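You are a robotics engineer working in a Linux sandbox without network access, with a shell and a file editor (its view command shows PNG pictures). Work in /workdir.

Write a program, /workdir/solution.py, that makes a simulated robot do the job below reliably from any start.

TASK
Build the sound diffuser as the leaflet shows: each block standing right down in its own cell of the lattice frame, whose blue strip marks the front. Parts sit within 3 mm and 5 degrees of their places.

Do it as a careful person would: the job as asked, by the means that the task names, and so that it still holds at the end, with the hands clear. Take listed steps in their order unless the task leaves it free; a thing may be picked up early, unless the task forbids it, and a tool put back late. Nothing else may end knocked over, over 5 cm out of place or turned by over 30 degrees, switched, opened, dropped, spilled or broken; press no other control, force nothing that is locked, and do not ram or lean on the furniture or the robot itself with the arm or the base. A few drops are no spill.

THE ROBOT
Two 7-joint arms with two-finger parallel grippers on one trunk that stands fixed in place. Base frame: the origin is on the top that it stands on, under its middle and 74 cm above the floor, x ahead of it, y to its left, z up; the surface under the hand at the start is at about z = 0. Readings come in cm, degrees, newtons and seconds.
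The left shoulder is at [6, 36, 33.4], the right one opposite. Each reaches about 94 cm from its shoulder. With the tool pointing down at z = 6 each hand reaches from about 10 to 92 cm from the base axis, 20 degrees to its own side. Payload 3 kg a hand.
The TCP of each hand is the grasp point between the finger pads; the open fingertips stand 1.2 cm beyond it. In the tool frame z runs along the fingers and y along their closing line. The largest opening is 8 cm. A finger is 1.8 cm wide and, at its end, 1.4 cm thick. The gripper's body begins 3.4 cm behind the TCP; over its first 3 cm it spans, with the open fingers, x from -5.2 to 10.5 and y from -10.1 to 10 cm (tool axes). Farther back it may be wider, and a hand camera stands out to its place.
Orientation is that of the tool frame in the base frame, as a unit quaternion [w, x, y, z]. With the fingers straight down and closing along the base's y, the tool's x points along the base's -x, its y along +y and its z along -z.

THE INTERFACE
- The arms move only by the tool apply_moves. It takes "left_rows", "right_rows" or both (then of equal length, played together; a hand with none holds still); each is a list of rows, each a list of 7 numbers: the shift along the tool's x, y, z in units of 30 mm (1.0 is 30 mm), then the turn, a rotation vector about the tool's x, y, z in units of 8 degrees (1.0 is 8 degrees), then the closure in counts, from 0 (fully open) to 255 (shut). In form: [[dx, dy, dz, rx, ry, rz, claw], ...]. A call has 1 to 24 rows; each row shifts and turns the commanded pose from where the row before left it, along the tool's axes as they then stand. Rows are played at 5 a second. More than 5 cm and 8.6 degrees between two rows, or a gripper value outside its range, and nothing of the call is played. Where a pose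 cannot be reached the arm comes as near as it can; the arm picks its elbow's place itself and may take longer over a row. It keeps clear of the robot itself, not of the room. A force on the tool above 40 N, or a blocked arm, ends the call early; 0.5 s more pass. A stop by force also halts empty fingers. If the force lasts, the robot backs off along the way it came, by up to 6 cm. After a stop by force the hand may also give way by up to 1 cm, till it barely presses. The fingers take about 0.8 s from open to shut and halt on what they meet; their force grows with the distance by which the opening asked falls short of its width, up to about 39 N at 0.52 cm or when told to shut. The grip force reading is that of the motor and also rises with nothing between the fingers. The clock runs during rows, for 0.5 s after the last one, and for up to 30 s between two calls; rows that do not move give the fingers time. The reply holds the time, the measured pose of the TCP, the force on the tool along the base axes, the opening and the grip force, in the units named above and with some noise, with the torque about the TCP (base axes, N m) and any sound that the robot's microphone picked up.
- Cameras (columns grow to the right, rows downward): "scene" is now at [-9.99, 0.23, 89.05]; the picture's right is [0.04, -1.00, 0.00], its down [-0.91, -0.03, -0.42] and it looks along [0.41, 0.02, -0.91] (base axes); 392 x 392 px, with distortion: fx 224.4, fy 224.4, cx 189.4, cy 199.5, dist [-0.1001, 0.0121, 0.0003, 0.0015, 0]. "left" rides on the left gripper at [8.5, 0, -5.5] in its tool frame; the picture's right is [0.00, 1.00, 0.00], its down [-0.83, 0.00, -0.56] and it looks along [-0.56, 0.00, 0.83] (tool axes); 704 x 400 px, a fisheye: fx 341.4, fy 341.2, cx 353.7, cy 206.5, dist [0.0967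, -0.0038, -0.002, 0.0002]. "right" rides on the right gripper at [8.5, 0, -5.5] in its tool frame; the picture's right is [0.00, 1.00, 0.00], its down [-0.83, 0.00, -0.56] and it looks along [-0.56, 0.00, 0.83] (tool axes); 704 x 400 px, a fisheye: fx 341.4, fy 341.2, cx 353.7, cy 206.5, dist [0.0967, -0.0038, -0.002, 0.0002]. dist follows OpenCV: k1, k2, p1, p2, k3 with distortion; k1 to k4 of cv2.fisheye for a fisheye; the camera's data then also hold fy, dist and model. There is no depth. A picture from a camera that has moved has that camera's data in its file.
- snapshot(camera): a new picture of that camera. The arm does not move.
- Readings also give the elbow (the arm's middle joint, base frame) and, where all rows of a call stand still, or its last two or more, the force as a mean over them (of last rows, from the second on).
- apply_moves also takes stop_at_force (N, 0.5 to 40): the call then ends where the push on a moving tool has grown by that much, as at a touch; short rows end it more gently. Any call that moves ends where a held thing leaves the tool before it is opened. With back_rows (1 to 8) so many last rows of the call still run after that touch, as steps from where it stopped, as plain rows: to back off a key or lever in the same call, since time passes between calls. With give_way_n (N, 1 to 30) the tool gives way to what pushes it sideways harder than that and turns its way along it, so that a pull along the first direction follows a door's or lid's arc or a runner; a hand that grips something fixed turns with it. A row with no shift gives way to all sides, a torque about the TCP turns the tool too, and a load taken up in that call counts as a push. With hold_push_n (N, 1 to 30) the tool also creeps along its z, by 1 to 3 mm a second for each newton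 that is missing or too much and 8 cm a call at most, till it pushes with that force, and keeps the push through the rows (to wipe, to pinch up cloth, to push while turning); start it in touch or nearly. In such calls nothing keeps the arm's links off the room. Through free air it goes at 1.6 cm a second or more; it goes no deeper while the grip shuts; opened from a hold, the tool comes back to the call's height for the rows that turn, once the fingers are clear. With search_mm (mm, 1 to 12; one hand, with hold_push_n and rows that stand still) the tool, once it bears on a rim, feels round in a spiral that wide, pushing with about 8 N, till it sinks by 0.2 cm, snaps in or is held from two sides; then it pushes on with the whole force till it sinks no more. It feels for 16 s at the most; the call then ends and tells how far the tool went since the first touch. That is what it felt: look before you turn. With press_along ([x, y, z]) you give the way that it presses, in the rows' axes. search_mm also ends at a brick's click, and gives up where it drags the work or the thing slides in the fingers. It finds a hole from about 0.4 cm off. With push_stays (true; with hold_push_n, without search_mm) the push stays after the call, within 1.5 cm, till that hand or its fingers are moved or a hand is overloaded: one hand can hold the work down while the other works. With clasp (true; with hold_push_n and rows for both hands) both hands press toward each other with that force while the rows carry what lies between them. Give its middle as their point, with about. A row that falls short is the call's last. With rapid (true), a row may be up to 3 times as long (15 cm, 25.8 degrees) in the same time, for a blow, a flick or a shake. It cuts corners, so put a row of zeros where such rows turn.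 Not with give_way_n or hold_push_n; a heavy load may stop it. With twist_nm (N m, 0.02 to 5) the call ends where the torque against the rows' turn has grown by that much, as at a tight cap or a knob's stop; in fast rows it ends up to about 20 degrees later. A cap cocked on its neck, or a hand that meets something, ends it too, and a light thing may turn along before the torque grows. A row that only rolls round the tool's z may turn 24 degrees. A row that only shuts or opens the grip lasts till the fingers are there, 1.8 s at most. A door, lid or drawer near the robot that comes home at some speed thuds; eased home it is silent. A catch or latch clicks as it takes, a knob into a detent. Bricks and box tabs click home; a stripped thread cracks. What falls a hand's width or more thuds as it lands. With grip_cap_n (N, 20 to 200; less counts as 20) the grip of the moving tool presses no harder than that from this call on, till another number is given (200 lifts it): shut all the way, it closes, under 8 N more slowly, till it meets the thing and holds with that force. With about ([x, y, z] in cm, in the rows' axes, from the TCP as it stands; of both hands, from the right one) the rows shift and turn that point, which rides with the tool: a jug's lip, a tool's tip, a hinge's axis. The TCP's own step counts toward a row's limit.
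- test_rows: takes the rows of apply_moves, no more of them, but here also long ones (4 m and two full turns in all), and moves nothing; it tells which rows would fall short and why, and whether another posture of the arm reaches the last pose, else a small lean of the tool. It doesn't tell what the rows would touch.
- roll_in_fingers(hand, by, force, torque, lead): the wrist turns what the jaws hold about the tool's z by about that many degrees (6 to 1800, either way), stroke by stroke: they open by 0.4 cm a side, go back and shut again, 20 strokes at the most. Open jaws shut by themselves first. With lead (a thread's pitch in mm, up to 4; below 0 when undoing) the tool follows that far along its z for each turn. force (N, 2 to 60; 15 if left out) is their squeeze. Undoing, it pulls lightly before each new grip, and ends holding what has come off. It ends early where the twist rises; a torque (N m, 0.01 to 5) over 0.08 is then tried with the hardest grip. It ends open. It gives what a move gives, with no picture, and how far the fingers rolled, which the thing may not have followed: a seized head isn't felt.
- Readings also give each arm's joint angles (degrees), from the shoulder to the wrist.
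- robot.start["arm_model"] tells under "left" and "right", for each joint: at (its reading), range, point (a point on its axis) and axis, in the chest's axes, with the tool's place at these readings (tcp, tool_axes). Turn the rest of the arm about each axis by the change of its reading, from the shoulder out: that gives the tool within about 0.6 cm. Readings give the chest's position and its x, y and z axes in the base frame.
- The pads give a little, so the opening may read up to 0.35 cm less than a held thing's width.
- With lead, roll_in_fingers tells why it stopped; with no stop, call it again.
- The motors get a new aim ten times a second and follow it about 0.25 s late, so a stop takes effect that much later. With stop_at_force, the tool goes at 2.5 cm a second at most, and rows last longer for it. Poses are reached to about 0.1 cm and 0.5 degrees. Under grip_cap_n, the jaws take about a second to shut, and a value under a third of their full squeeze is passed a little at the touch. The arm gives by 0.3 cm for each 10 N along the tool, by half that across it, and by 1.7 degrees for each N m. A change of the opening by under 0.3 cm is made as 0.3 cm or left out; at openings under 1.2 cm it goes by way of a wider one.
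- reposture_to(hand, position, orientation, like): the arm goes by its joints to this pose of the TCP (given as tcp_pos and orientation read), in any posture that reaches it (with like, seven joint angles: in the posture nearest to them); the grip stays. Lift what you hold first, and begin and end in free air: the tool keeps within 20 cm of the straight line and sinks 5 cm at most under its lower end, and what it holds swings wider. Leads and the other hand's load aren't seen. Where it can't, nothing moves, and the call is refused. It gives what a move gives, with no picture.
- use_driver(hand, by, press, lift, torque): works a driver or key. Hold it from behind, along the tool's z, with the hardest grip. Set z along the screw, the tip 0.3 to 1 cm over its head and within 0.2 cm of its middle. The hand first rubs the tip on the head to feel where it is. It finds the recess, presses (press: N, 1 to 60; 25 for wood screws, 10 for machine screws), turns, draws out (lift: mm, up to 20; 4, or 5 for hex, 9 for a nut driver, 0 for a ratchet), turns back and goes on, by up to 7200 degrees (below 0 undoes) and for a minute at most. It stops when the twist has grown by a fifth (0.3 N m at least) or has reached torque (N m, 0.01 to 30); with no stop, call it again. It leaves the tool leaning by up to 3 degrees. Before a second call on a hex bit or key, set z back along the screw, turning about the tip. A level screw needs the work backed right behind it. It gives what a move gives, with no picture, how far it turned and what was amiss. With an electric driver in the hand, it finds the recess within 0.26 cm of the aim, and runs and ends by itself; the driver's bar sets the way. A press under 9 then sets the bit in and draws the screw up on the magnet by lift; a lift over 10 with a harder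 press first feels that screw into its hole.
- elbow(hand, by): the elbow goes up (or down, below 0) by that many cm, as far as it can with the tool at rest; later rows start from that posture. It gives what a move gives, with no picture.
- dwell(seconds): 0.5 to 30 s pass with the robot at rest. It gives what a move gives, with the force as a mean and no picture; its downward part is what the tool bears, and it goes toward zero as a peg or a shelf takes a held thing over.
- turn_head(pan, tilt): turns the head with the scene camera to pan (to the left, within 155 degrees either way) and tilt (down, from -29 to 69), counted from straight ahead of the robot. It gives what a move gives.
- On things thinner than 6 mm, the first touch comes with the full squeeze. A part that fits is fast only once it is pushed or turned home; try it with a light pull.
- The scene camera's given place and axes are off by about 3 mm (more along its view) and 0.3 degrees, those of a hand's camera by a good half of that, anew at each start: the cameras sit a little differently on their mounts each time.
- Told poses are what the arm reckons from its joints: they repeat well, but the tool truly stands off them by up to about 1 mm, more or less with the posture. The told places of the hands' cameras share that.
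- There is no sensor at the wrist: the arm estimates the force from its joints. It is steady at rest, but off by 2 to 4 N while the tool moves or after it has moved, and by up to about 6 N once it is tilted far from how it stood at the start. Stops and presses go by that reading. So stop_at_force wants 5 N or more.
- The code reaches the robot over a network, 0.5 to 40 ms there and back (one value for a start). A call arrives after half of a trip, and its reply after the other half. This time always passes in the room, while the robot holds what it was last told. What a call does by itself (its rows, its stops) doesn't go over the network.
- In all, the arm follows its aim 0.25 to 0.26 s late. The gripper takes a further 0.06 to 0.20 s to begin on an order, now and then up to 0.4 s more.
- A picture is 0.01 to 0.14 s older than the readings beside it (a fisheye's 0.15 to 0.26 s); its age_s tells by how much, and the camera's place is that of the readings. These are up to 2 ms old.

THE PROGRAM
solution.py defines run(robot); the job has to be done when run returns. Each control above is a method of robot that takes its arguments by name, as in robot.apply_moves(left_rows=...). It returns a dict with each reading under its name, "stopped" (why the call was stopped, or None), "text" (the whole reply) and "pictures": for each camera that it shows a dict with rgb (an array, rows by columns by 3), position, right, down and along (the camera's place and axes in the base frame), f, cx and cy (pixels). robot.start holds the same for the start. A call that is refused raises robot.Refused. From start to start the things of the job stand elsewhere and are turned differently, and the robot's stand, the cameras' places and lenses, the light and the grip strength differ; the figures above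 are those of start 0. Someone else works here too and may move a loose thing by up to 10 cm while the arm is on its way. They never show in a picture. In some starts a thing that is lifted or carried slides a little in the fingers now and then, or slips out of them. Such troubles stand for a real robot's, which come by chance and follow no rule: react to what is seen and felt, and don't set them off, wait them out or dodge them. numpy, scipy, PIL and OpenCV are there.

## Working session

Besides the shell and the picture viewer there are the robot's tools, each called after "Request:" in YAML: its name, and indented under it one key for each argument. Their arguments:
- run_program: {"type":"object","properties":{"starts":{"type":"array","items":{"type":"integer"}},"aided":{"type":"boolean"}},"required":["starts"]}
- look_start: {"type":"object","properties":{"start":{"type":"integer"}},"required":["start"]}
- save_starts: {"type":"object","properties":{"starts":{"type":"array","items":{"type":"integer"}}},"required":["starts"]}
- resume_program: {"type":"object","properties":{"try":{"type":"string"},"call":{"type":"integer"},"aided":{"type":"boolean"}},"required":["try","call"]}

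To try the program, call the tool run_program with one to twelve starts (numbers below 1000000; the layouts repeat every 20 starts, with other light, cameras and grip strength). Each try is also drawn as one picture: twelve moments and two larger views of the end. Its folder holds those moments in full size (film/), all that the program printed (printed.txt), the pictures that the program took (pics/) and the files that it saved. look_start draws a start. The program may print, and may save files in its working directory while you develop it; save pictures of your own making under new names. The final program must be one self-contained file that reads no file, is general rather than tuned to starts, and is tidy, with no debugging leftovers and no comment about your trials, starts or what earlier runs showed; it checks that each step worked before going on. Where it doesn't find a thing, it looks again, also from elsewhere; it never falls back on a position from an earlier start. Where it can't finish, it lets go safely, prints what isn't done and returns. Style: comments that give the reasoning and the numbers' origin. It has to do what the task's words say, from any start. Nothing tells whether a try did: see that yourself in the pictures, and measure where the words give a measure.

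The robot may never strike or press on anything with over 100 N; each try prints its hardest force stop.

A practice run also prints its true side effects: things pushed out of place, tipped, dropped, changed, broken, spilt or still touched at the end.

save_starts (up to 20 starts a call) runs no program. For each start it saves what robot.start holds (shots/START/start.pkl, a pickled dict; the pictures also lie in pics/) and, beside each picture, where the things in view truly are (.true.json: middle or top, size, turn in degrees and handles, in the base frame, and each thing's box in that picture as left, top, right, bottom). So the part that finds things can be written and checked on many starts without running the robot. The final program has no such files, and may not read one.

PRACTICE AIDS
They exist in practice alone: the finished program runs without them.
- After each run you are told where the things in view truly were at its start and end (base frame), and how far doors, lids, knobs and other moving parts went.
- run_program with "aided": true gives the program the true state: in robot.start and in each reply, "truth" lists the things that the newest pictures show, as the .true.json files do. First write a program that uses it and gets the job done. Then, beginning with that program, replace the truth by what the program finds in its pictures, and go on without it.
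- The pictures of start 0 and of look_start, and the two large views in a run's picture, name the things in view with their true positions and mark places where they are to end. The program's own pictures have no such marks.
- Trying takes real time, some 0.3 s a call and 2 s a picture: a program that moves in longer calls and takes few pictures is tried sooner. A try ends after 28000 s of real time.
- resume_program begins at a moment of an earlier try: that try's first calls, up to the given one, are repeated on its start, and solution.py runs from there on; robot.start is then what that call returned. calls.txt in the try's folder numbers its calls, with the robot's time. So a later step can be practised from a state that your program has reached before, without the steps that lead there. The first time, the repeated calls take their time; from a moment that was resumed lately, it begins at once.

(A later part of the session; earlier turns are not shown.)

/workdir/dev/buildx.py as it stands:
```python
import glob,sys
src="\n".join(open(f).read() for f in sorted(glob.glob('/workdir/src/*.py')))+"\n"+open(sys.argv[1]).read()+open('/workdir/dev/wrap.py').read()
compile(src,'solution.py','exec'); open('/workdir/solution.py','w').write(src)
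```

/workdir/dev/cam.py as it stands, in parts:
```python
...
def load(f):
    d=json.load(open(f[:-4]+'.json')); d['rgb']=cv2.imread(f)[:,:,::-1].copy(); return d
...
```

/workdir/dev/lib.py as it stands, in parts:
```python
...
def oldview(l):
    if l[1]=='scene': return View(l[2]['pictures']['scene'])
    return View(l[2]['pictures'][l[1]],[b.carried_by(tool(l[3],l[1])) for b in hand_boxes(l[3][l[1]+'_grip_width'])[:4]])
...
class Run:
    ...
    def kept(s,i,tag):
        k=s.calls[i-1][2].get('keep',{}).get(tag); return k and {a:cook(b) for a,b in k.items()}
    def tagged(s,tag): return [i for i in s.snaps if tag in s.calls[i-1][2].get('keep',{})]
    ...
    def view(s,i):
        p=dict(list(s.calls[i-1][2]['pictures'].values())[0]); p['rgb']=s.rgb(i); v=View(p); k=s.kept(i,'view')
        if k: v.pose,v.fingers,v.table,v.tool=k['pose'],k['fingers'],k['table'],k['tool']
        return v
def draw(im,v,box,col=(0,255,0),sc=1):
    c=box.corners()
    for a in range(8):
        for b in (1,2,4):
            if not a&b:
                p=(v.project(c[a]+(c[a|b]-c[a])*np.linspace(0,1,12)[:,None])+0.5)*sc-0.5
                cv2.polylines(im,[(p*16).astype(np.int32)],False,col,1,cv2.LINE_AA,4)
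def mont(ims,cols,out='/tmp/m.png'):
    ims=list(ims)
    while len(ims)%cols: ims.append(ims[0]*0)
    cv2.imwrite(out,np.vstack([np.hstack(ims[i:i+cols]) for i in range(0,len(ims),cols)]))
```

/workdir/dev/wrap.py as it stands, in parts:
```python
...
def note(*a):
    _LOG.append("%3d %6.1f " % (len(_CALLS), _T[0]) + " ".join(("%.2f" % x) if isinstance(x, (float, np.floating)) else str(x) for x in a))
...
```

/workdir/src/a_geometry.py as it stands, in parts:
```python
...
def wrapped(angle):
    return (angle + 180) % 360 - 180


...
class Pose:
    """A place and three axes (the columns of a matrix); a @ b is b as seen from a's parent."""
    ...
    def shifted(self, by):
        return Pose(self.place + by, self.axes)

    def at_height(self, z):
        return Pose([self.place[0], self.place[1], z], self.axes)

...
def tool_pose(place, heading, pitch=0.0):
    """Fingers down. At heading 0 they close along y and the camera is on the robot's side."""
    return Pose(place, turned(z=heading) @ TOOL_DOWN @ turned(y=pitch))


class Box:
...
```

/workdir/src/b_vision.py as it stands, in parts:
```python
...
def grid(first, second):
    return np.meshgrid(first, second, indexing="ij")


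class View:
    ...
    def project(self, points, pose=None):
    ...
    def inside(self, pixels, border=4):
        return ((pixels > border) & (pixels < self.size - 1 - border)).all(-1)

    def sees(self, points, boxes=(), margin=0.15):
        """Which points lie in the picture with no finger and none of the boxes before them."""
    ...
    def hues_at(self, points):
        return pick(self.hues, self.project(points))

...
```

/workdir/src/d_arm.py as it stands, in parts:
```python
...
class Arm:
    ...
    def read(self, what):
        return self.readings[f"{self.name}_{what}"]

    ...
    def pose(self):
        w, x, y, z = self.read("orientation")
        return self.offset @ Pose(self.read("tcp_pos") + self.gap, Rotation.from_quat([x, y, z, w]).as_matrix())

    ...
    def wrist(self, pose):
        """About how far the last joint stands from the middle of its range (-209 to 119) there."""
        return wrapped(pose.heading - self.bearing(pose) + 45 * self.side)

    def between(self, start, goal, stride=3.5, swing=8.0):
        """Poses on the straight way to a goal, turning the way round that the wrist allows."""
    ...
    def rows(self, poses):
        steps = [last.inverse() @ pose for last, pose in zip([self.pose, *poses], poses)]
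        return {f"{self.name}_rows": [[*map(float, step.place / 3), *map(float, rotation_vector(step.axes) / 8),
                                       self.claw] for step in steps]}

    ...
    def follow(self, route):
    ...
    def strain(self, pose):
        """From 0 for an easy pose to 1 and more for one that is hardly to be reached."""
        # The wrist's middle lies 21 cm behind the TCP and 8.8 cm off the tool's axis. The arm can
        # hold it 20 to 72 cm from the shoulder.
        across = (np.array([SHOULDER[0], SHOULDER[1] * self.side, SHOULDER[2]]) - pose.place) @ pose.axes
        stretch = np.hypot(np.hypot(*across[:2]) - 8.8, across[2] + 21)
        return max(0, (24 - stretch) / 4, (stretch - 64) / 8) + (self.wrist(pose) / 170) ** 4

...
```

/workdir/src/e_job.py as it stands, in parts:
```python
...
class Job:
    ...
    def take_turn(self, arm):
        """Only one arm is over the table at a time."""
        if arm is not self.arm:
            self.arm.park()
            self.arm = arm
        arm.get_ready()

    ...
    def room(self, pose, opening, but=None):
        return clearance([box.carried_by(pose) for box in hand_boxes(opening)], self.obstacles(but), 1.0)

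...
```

View /tmp/m.png

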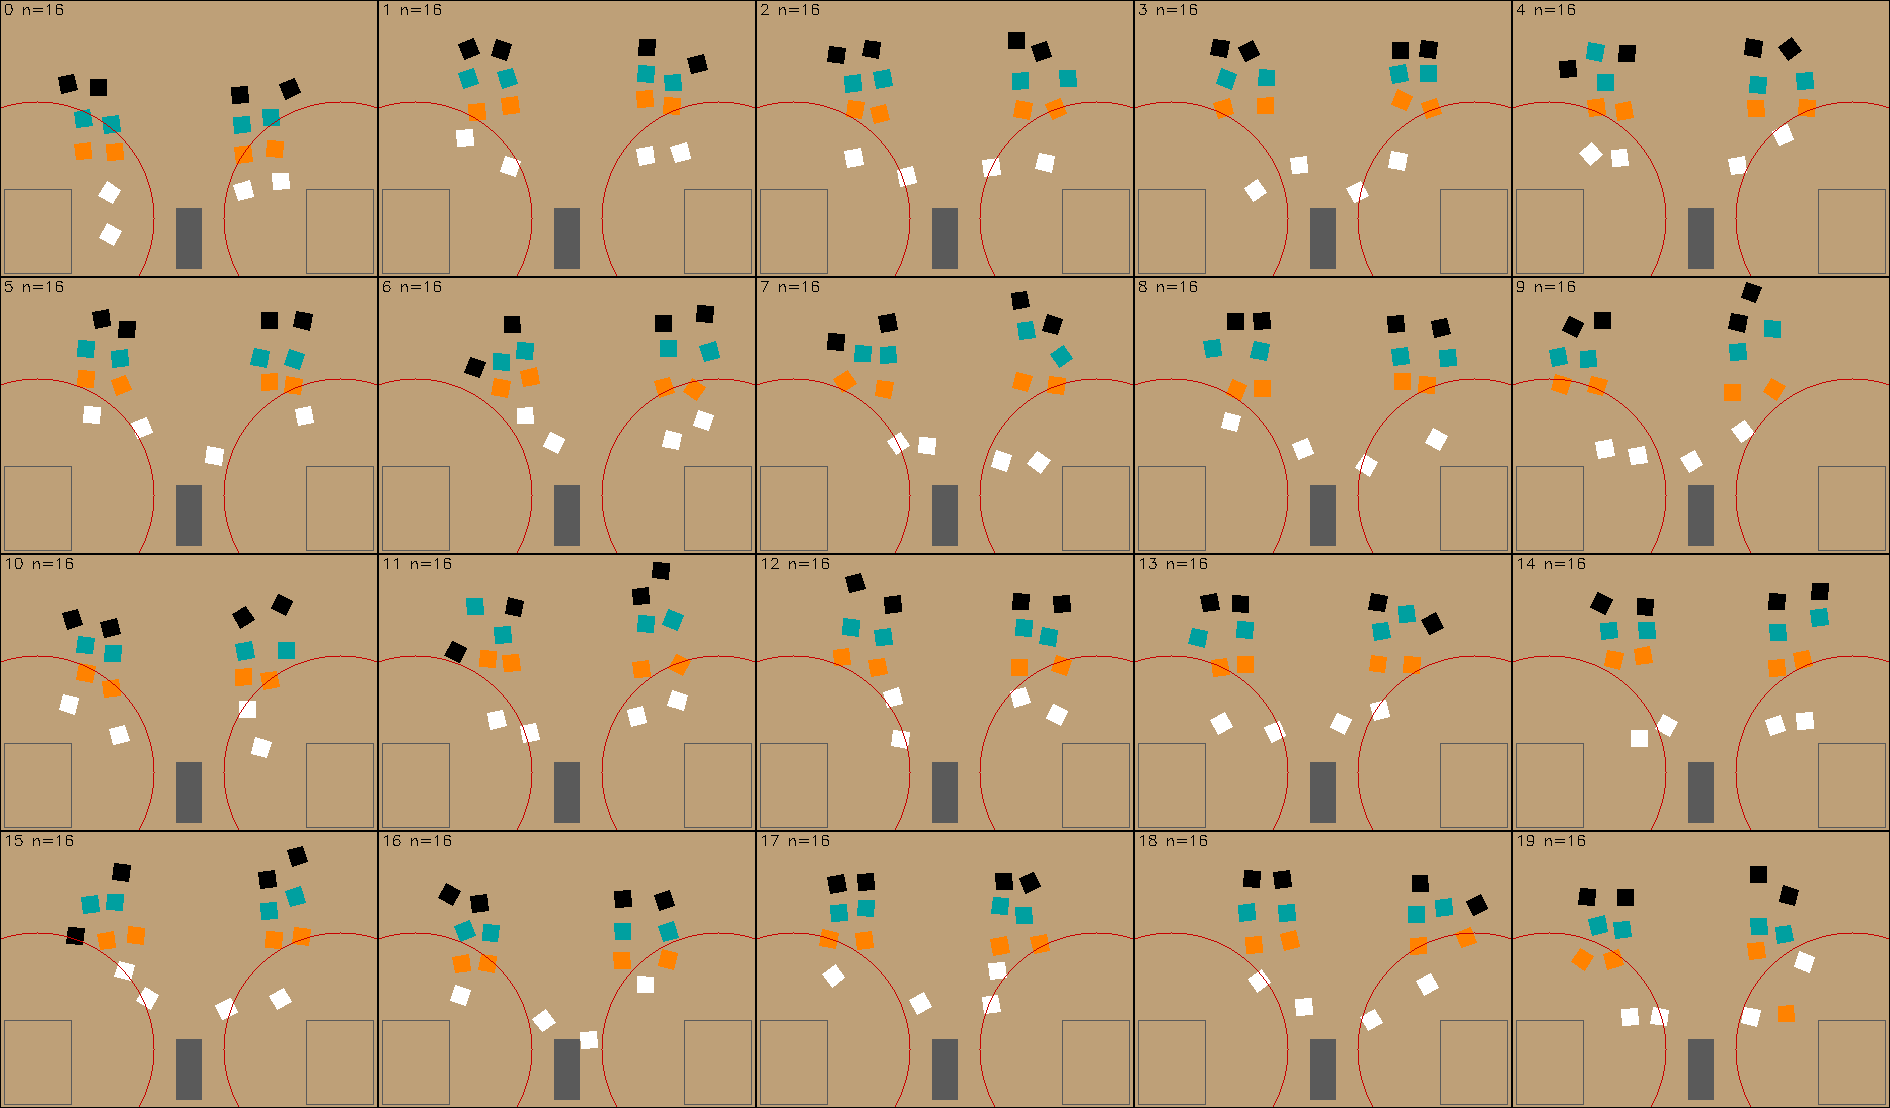

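```bash
cd /workdir && python3 - <<'E'
import cv2,numpy as np,glob
ims=[]
for s in (0,7,9,11,15,16):
    i=cv2.imread(f'/workdir/shots/{s}/pics/000_scene.png')[70:330,50:350]
    i=cv2.resize(i,None,fx=2.1,fy=2.1,interpolation=cv2.INTER_CUBIC); cv2.putText(i,str(s),(3,20),0,0.8,(0,255,255),2); ims.append(i)
cv2.imwrite('/tmp/m.png',np.vstack([np.hstack(ims[:3]),np.hstack(ims[3:])]))
E
```

```text
(no output)
```

View /tmp/m.png

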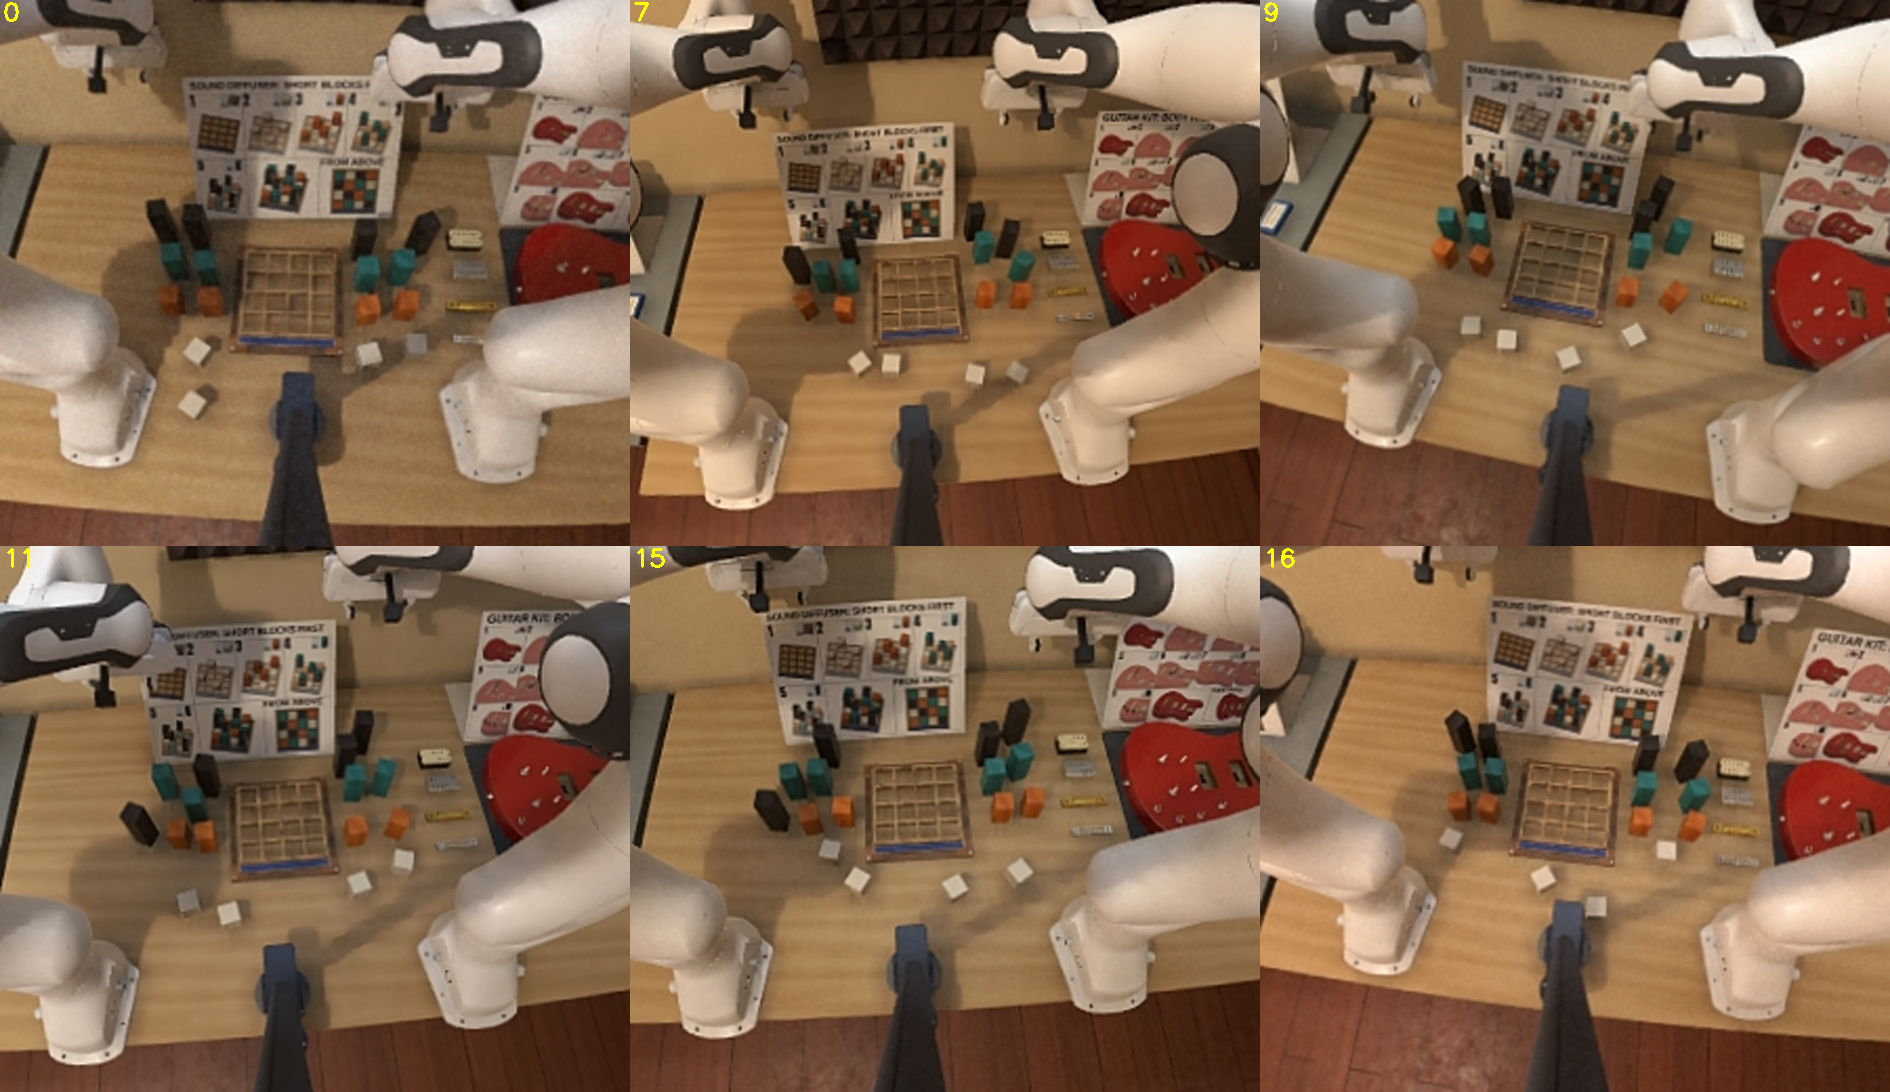

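```bash
cd /workdir && cat > /tmp/t.py <<'E'
exec(open('/workdir/dev/lib.py').read())
L=pickle.load(open('/workdir/runs/005_start36/log.pkl','rb'))
ims=[]
fixed=[Box.between([-6, -3, 0], [8.3, 3, 10.5]), Box.between([-10, -2.5, 0], [4, 2.5, 80])]
for l in L:
    if l[1] in('left','right'):
        v=oldview(l); p=v.project(np.array([4,0,5.]))
        if v.inside(p,30) :
            print(l[0],l[1],v.pose.place,p)
            im=np.ascontiguousarray(np.asarray(l[2]['pictures'][l[1]]['rgb'])[...,::-1]); im=cv2.resize(im,None,fx=2.5,fy=2.5,interpolation=cv2.INTER_CUBIC)
            draw(im,v,fixed[0],sc=2.5)
            im=cv2.copyMakeBorder(im,300,300,300,300,0); c=(p*2.5).astype(int)+300
            ims.append(im[c[1]-250:c[1]+250,c[0]-280:c[0]+280])
mont(ims[:6],3)
E
python3 /tmp/t.py
```

```text
side left [29.98 25.95 43.15] [166.   346.31]
mid left [30.14  7.97 43.03] [147.43 220.02]
lat left [29.49 14.54 22.17] [ 44.58 236.7 ]
side right [ 30.13 -25.92  43.06] [542.7  347.32]
mid right [30.04 -7.89 42.97] [561.51 219.8 ]
lat right [29.33 14.65 21.97] [ 44.68 239.22]
```

View /tmp/m.png

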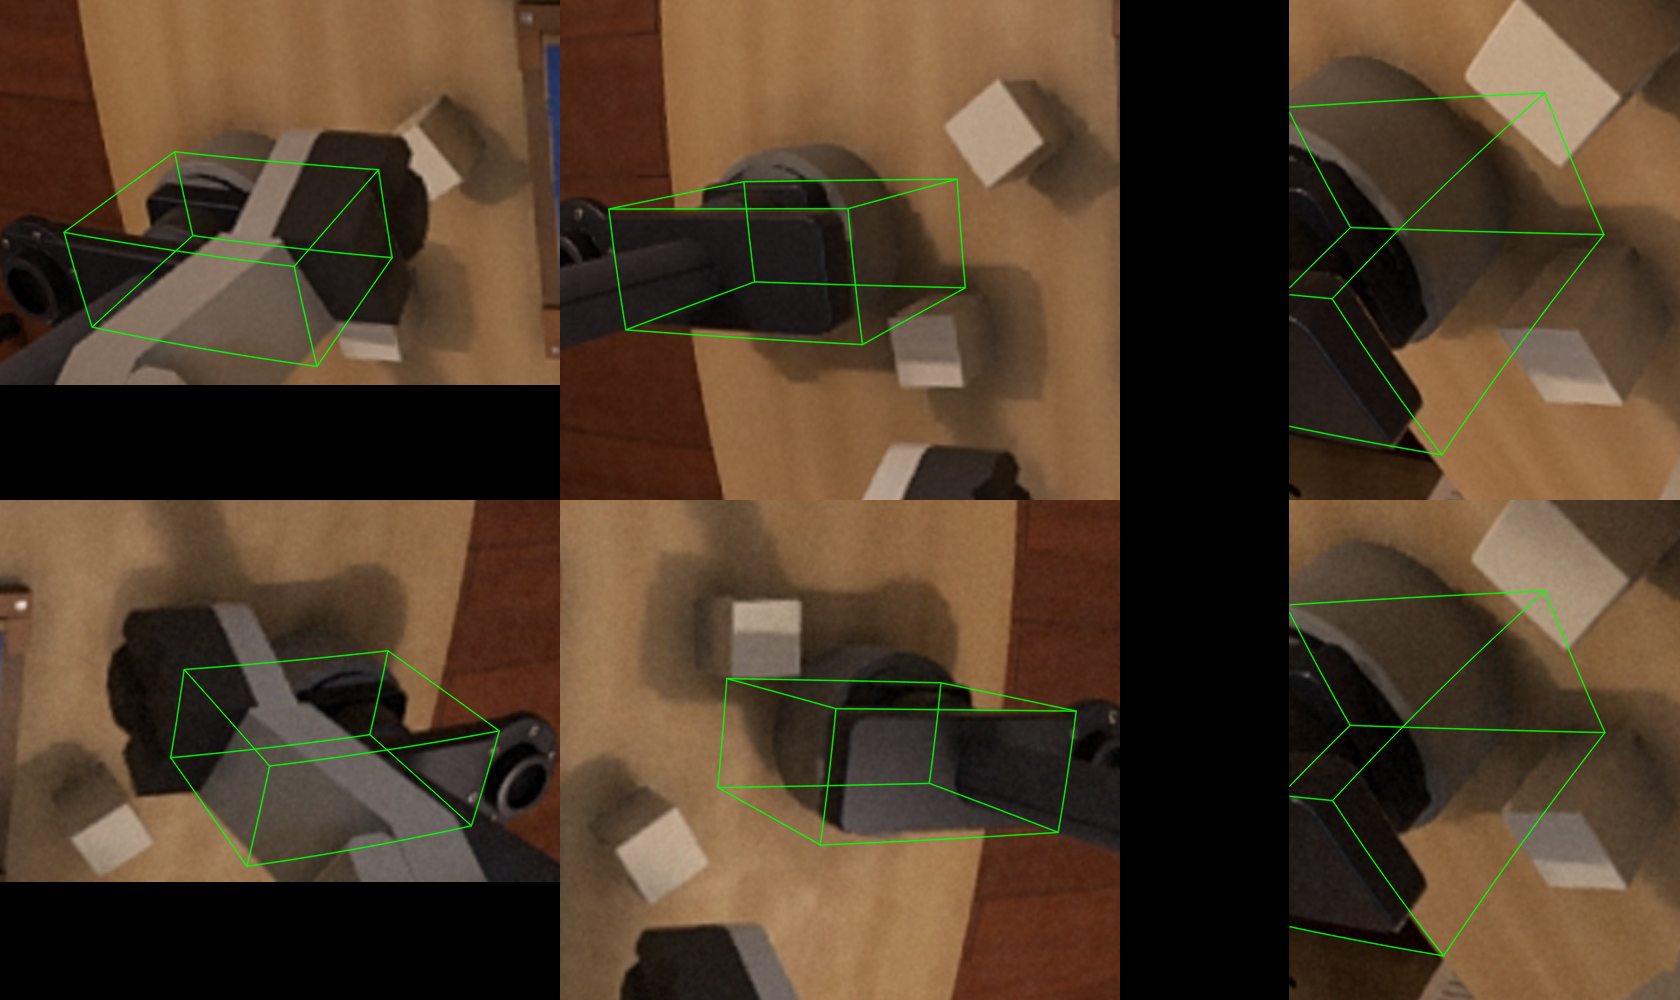

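```bash
cd /workdir && cat > dev/exp3.py <<'E'
def run(robot):
    job = Job(robot)
    for arm in job.arms:
        arm.follow([arm.pose.at_height(max(30, arm.pose.place[2]))])
        arm.follow([Pose([min(48, arm.pose.place[0]), *arm.pose.place[1:]], arm.pose.axes)])
        arm.follow([arm.pose.at_height(36)])
    out = []
    for arm in job.arms:
        job.take_turn(arm)
        for name, (x, y, yaw) in dict(a=(2.2, 18.7, -121), b=(14.8, -21.9, -87), c=(8.0, -5.3, 0)).items():
            for hd in range(0, 360, 30):
                line = ""
                for pitch in (-33, -24, -12, 0, 12, 24, 36, 48, 60):
                    pose = tool_pose([x, y, 3.9], yaw + hd, pitch)
                    if abs(arm.wrist(pose)) > 175 or arm.strain(pose) > 2.5 or job.room(pose, 5.2) < -2.5:
                        line += "  "; continue
                    hover = pose.at_height(14)
                    route = [Pose([30, 0, 30], pose.axes), hover.shifted([8, 0, 10]), hover, pose]
                    poses = [p for s, g in zip([arm.pose, *route], route) for p in arm.between(s, g, 25.0, 60.0)]
                    t = robot.test_rows(**arm.rows(poses[:24]))["text"]
                    c = "O" if "fall short" not in t else "b" if "robot's body" in t else "a" if "other arm" in t else "j" if "joint" in t else "?"
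                    if c != "O" and "another posture" in t: c += "+"
                    if c[0] == "?": note(t[:200])
                    line += c.ljust(2)
                if line.strip(): out.append("%s %s hd%s %4d wr %4d |%s|" % (name, arm.name, "*" if hd % 90 == 0 else " ", wrapped(yaw + hd), arm.wrist(pose), line))
    open("out.txt", "w").write("\n".join(sorted(out)))
E
python3 dev/buildx.py dev/exp3.py
```

```text
(no output)
```

Request:
run_program:
  starts: [4]
  aided: true

```text
start 4: the program ran to its end; ended at 26 s after 248 calls; force stops 0; side effects: none; picture: runs/016_start4/film.png
truly, at the start (base frame, cm): white block middle [21.3, 26.2, 2.3], turned -49.0 degrees; white block middle [20.3, 19.4, 2.3], turned -86.0 degrees; white block middle [18.5, -8.8, 2.3], turned -82.0 degrees; white block middle [25.8, -19.6, 2.3], turned -65.0 degrees; orange block middle [32.4, 24.8, 3.5], turned -83.0 degrees; orange block middle [31.6, 18.3, 3.5], turned -81.0 degrees; orange block middle [32.2, -13.1, 3.5], turned -88.0 degrees; orange block middle [32.3, -25.2, 3.5], turned 175.0 degrees; teal block middle [45.6, 25.2, 4.8], turned -99.0 degrees; teal block middle [38.3, 22.7, 4.8], turned -91.0 degrees; teal block middle [37.8, -13.6, 4.8], turned -93.0 degrees; teal block middle [38.7, -24.8, 4.8], turned -87.0 degrees; black block middle [41.6, 31.6, 6.0], turned -87.0 degrees; black block middle [45.3, 17.6, 6.0], turned -92.0 degrees; black block middle [46.6, -12.5, 6.0], turned -99.0 degrees; black block middle [46.3, -21.2, 6.0], turned -54.0 degrees
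truly, at the end (base frame, cm): white block middle [21.3, 26.2, 2.3], turned -49.0 degrees; white block middle [20.3, 19.4, 2.3], turned -86.0 degrees; white block middle [18.5, -8.8, 2.3], turned -82.0 degrees; white block middle [25.8, -19.6, 2.3], turned -65.0 degrees; orange block middle [32.4, 24.8, 3.5], turned -83.0 degrees; orange block middle [31.6, 18.3, 3.5], turned -81.0 degrees; orange block middle [32.2, -13.1, 3.5], turned -88.0 degrees; orange block middle [32.3, -25.2, 3.5], turned 175.0 degrees; teal block middle [45.6, 25.2, 4.8], turned -99.0 degrees; teal block middle [38.3, 22.7, 4.8], turned -91.0 degrees; teal block middle [37.8, -13.6, 4.8], turned -93.0 degrees; teal block middle [38.7, -24.8, 4.8], turned -87.0 degrees; black block middle [41.6, 31.6, 6.0], turned -87.0 degrees; black block middle [45.3, 17.6, 6.0], turned -92.0 degrees; black block middle [46.6, -12.5, 6.0], turned -99.0 degrees; black block middle [46.3, -21.2, 6.0], turned -54.0 degrees
cpu 1 robot 22 calls 248 troubles 0
```

```bash
cd /workdir && echo "pitch order: -33 -24 -12 0 12 24 36 48 60"; cat runs/016_start4/out.txt; echo; grep -v "move\|repose" runs/016_start4/notes.txt | cut -c1-220 | head -5
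```

```text
pitch order: -33 -24 -12 0 12 24 36 48 60
a left hd    -1 wr  146 |j             j b |
a left hd    89 wr -123 |  b+j+            |
a left hd   -61 wr   86 |        b b+O O   |
a left hd   -91 wr   56 |        j O       |
a left hd   119 wr  -93 |O j+j+            |
a left hd   179 wr  -33 |j         b b b b |
a left hd  -151 wr   -3 |        b b b O b+|
a left hd*   59 wr -153 |  b+              |
a left hd*  -31 wr  116 |          b b b+O |
a left hd*  149 wr  -63 |j j               |
a left hd* -121 wr   26 |        b O       |
a right hd    -1 wr -139 |a a a a b b b b b |
a right hd    29 wr -109 |a a a a           |
a right hd    89 wr  -49 |  O b+O           |
a right hd   -61 wr  160 |      a a O O O   |
a right hd   -91 wr  130 |      b b b+      |
a right hd   119 wr  -19 |O b+O O           |
a right hd   179 wr   40 |b b a a a a a b b |
a right hd  -151 wr   70 |      a a a a b b+|
a right hd*   59 wr  -79 |  b b+a+          |
a right hd*  -31 wr -169 |      a a b b b O |
a right hd*  149 wr   10 |b b b b           |
a right hd* -121 wr  100 |      a b O       |
b left hd    33 wr  159 |      b b b O O O |
b left hd    63 wr -170 |          b O O a+|
b left hd   -27 wr   99 |              b b |
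b left hd   -57 wr   69 |b b b b           |
b left hd   123 wr -110 |      b b b b O   |
b left hd   153 wr  -80 |                b |
b left hd  -117 wr    9 |O O O O           |
b left hd  -147 wr  -20 |O O O O           |
b left hd*    3 wr  129 |      b b O O O O |
b left hd*   93 wr -140 |      b b j+j+j+j |
b left hd*  -87 wr   39 |O O O O           |
b left hd* -177 wr  -50 |O O b b           |
b right hd    33 wr  -70 |          j O O O |
b right hd    63 wr  -40 |          b O O O |
b right hd   -27 wr -130 |              b j |
b right hd   -57 wr -160 |j                 |
b right hd   123 wr   19 |          b b O   |
b right hd   153 wr   49 |                j |
b right hd  -117 wr  139 |O b+              |
b right hd  -147 wr  109 |O b+              |
b right hd*    3 wr -100 |          j+O O O |
b right hd*   93 wr  -10 |          j+O O O |
b right hd*  -87 wr  169 |j+                |
b right hd* -177 wr   79 |O j+              |
c left hd   -30 wr  102 |            O O O |
c left hd   -60 wr   72 |        O O O O O |
c left hd   120 wr -107 |O O O             |
c left hd   150 wr  -77 |O O O b+          |
c left hd  -120 wr   12 |              a a |
c left hd*    0 wr  132 |        O O O O O |
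c left hd*   90 wr -137 |b b b             |
c left hd*  -90 wr   42 |        b b b a a |
c left hd* -180 wr  -47 |O O O             |
c right hd   -30 wr -161 |            O O O |
c right hd   -60 wr  168 |        j+b+b+j+j+|
c right hd   120 wr  -11 |j+j+b+            |
c right hd   150 wr   18 |O O b+O           |
c right hd  -120 wr  108 |              b b |
c right hd*    0 wr -131 |        O O O O O |
c right hd*   90 wr  -41 |j j b             |
c right hd*  -90 wr  138 |        b b b b b |
c right hd* -180 wr   48 |O O O             |
```

```bash
cd /workdir && cat > /tmp/t.py <<'E'
exec(open('/workdir/dev/lib.py').read())
ims=[]
for name in ['015_start0','015_start1','015_start2','015_start3','015_start5','014_start30']:
    R=Run(name); 
    # survey views: high ones; recompute calibrated poses from a later view of each arm
    vs=[R.view(i) for i in R.snaps[:13]]; vs=[v for v in vs if v.pose.place[2]>40]
    k=R.kept(R.tagged('sight')[0],'sight'); boxes=k['others']+[k['block']]
    x,y=grid(np.arange(60,0,-1.),np.arange(60,-60,-1.)); pts=np.stack([x,y,0*x],-1)
    odd=0;seen=0
    for v in vs:
        s=v.sees(pts,boxes,0.5); h=v.hues_at(pts)-v.table
        odd=odd+s*(np.abs(h[...,1]-h[...,0])>0.17); seen=seen+s
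    im=np.zeros(x.shape+(3,),np.uint8); im[seen>0]=(120,160,190); im[(odd>0)]=(0,255,255); im[(odd>0.5*seen)]=(0,0,255)
    ims.append(cv2.resize(im,None,fx=4,fy=4,interpolation=0))
mont(ims,3)
E
python3 /tmp/t.py
```

```text
(no output)
```

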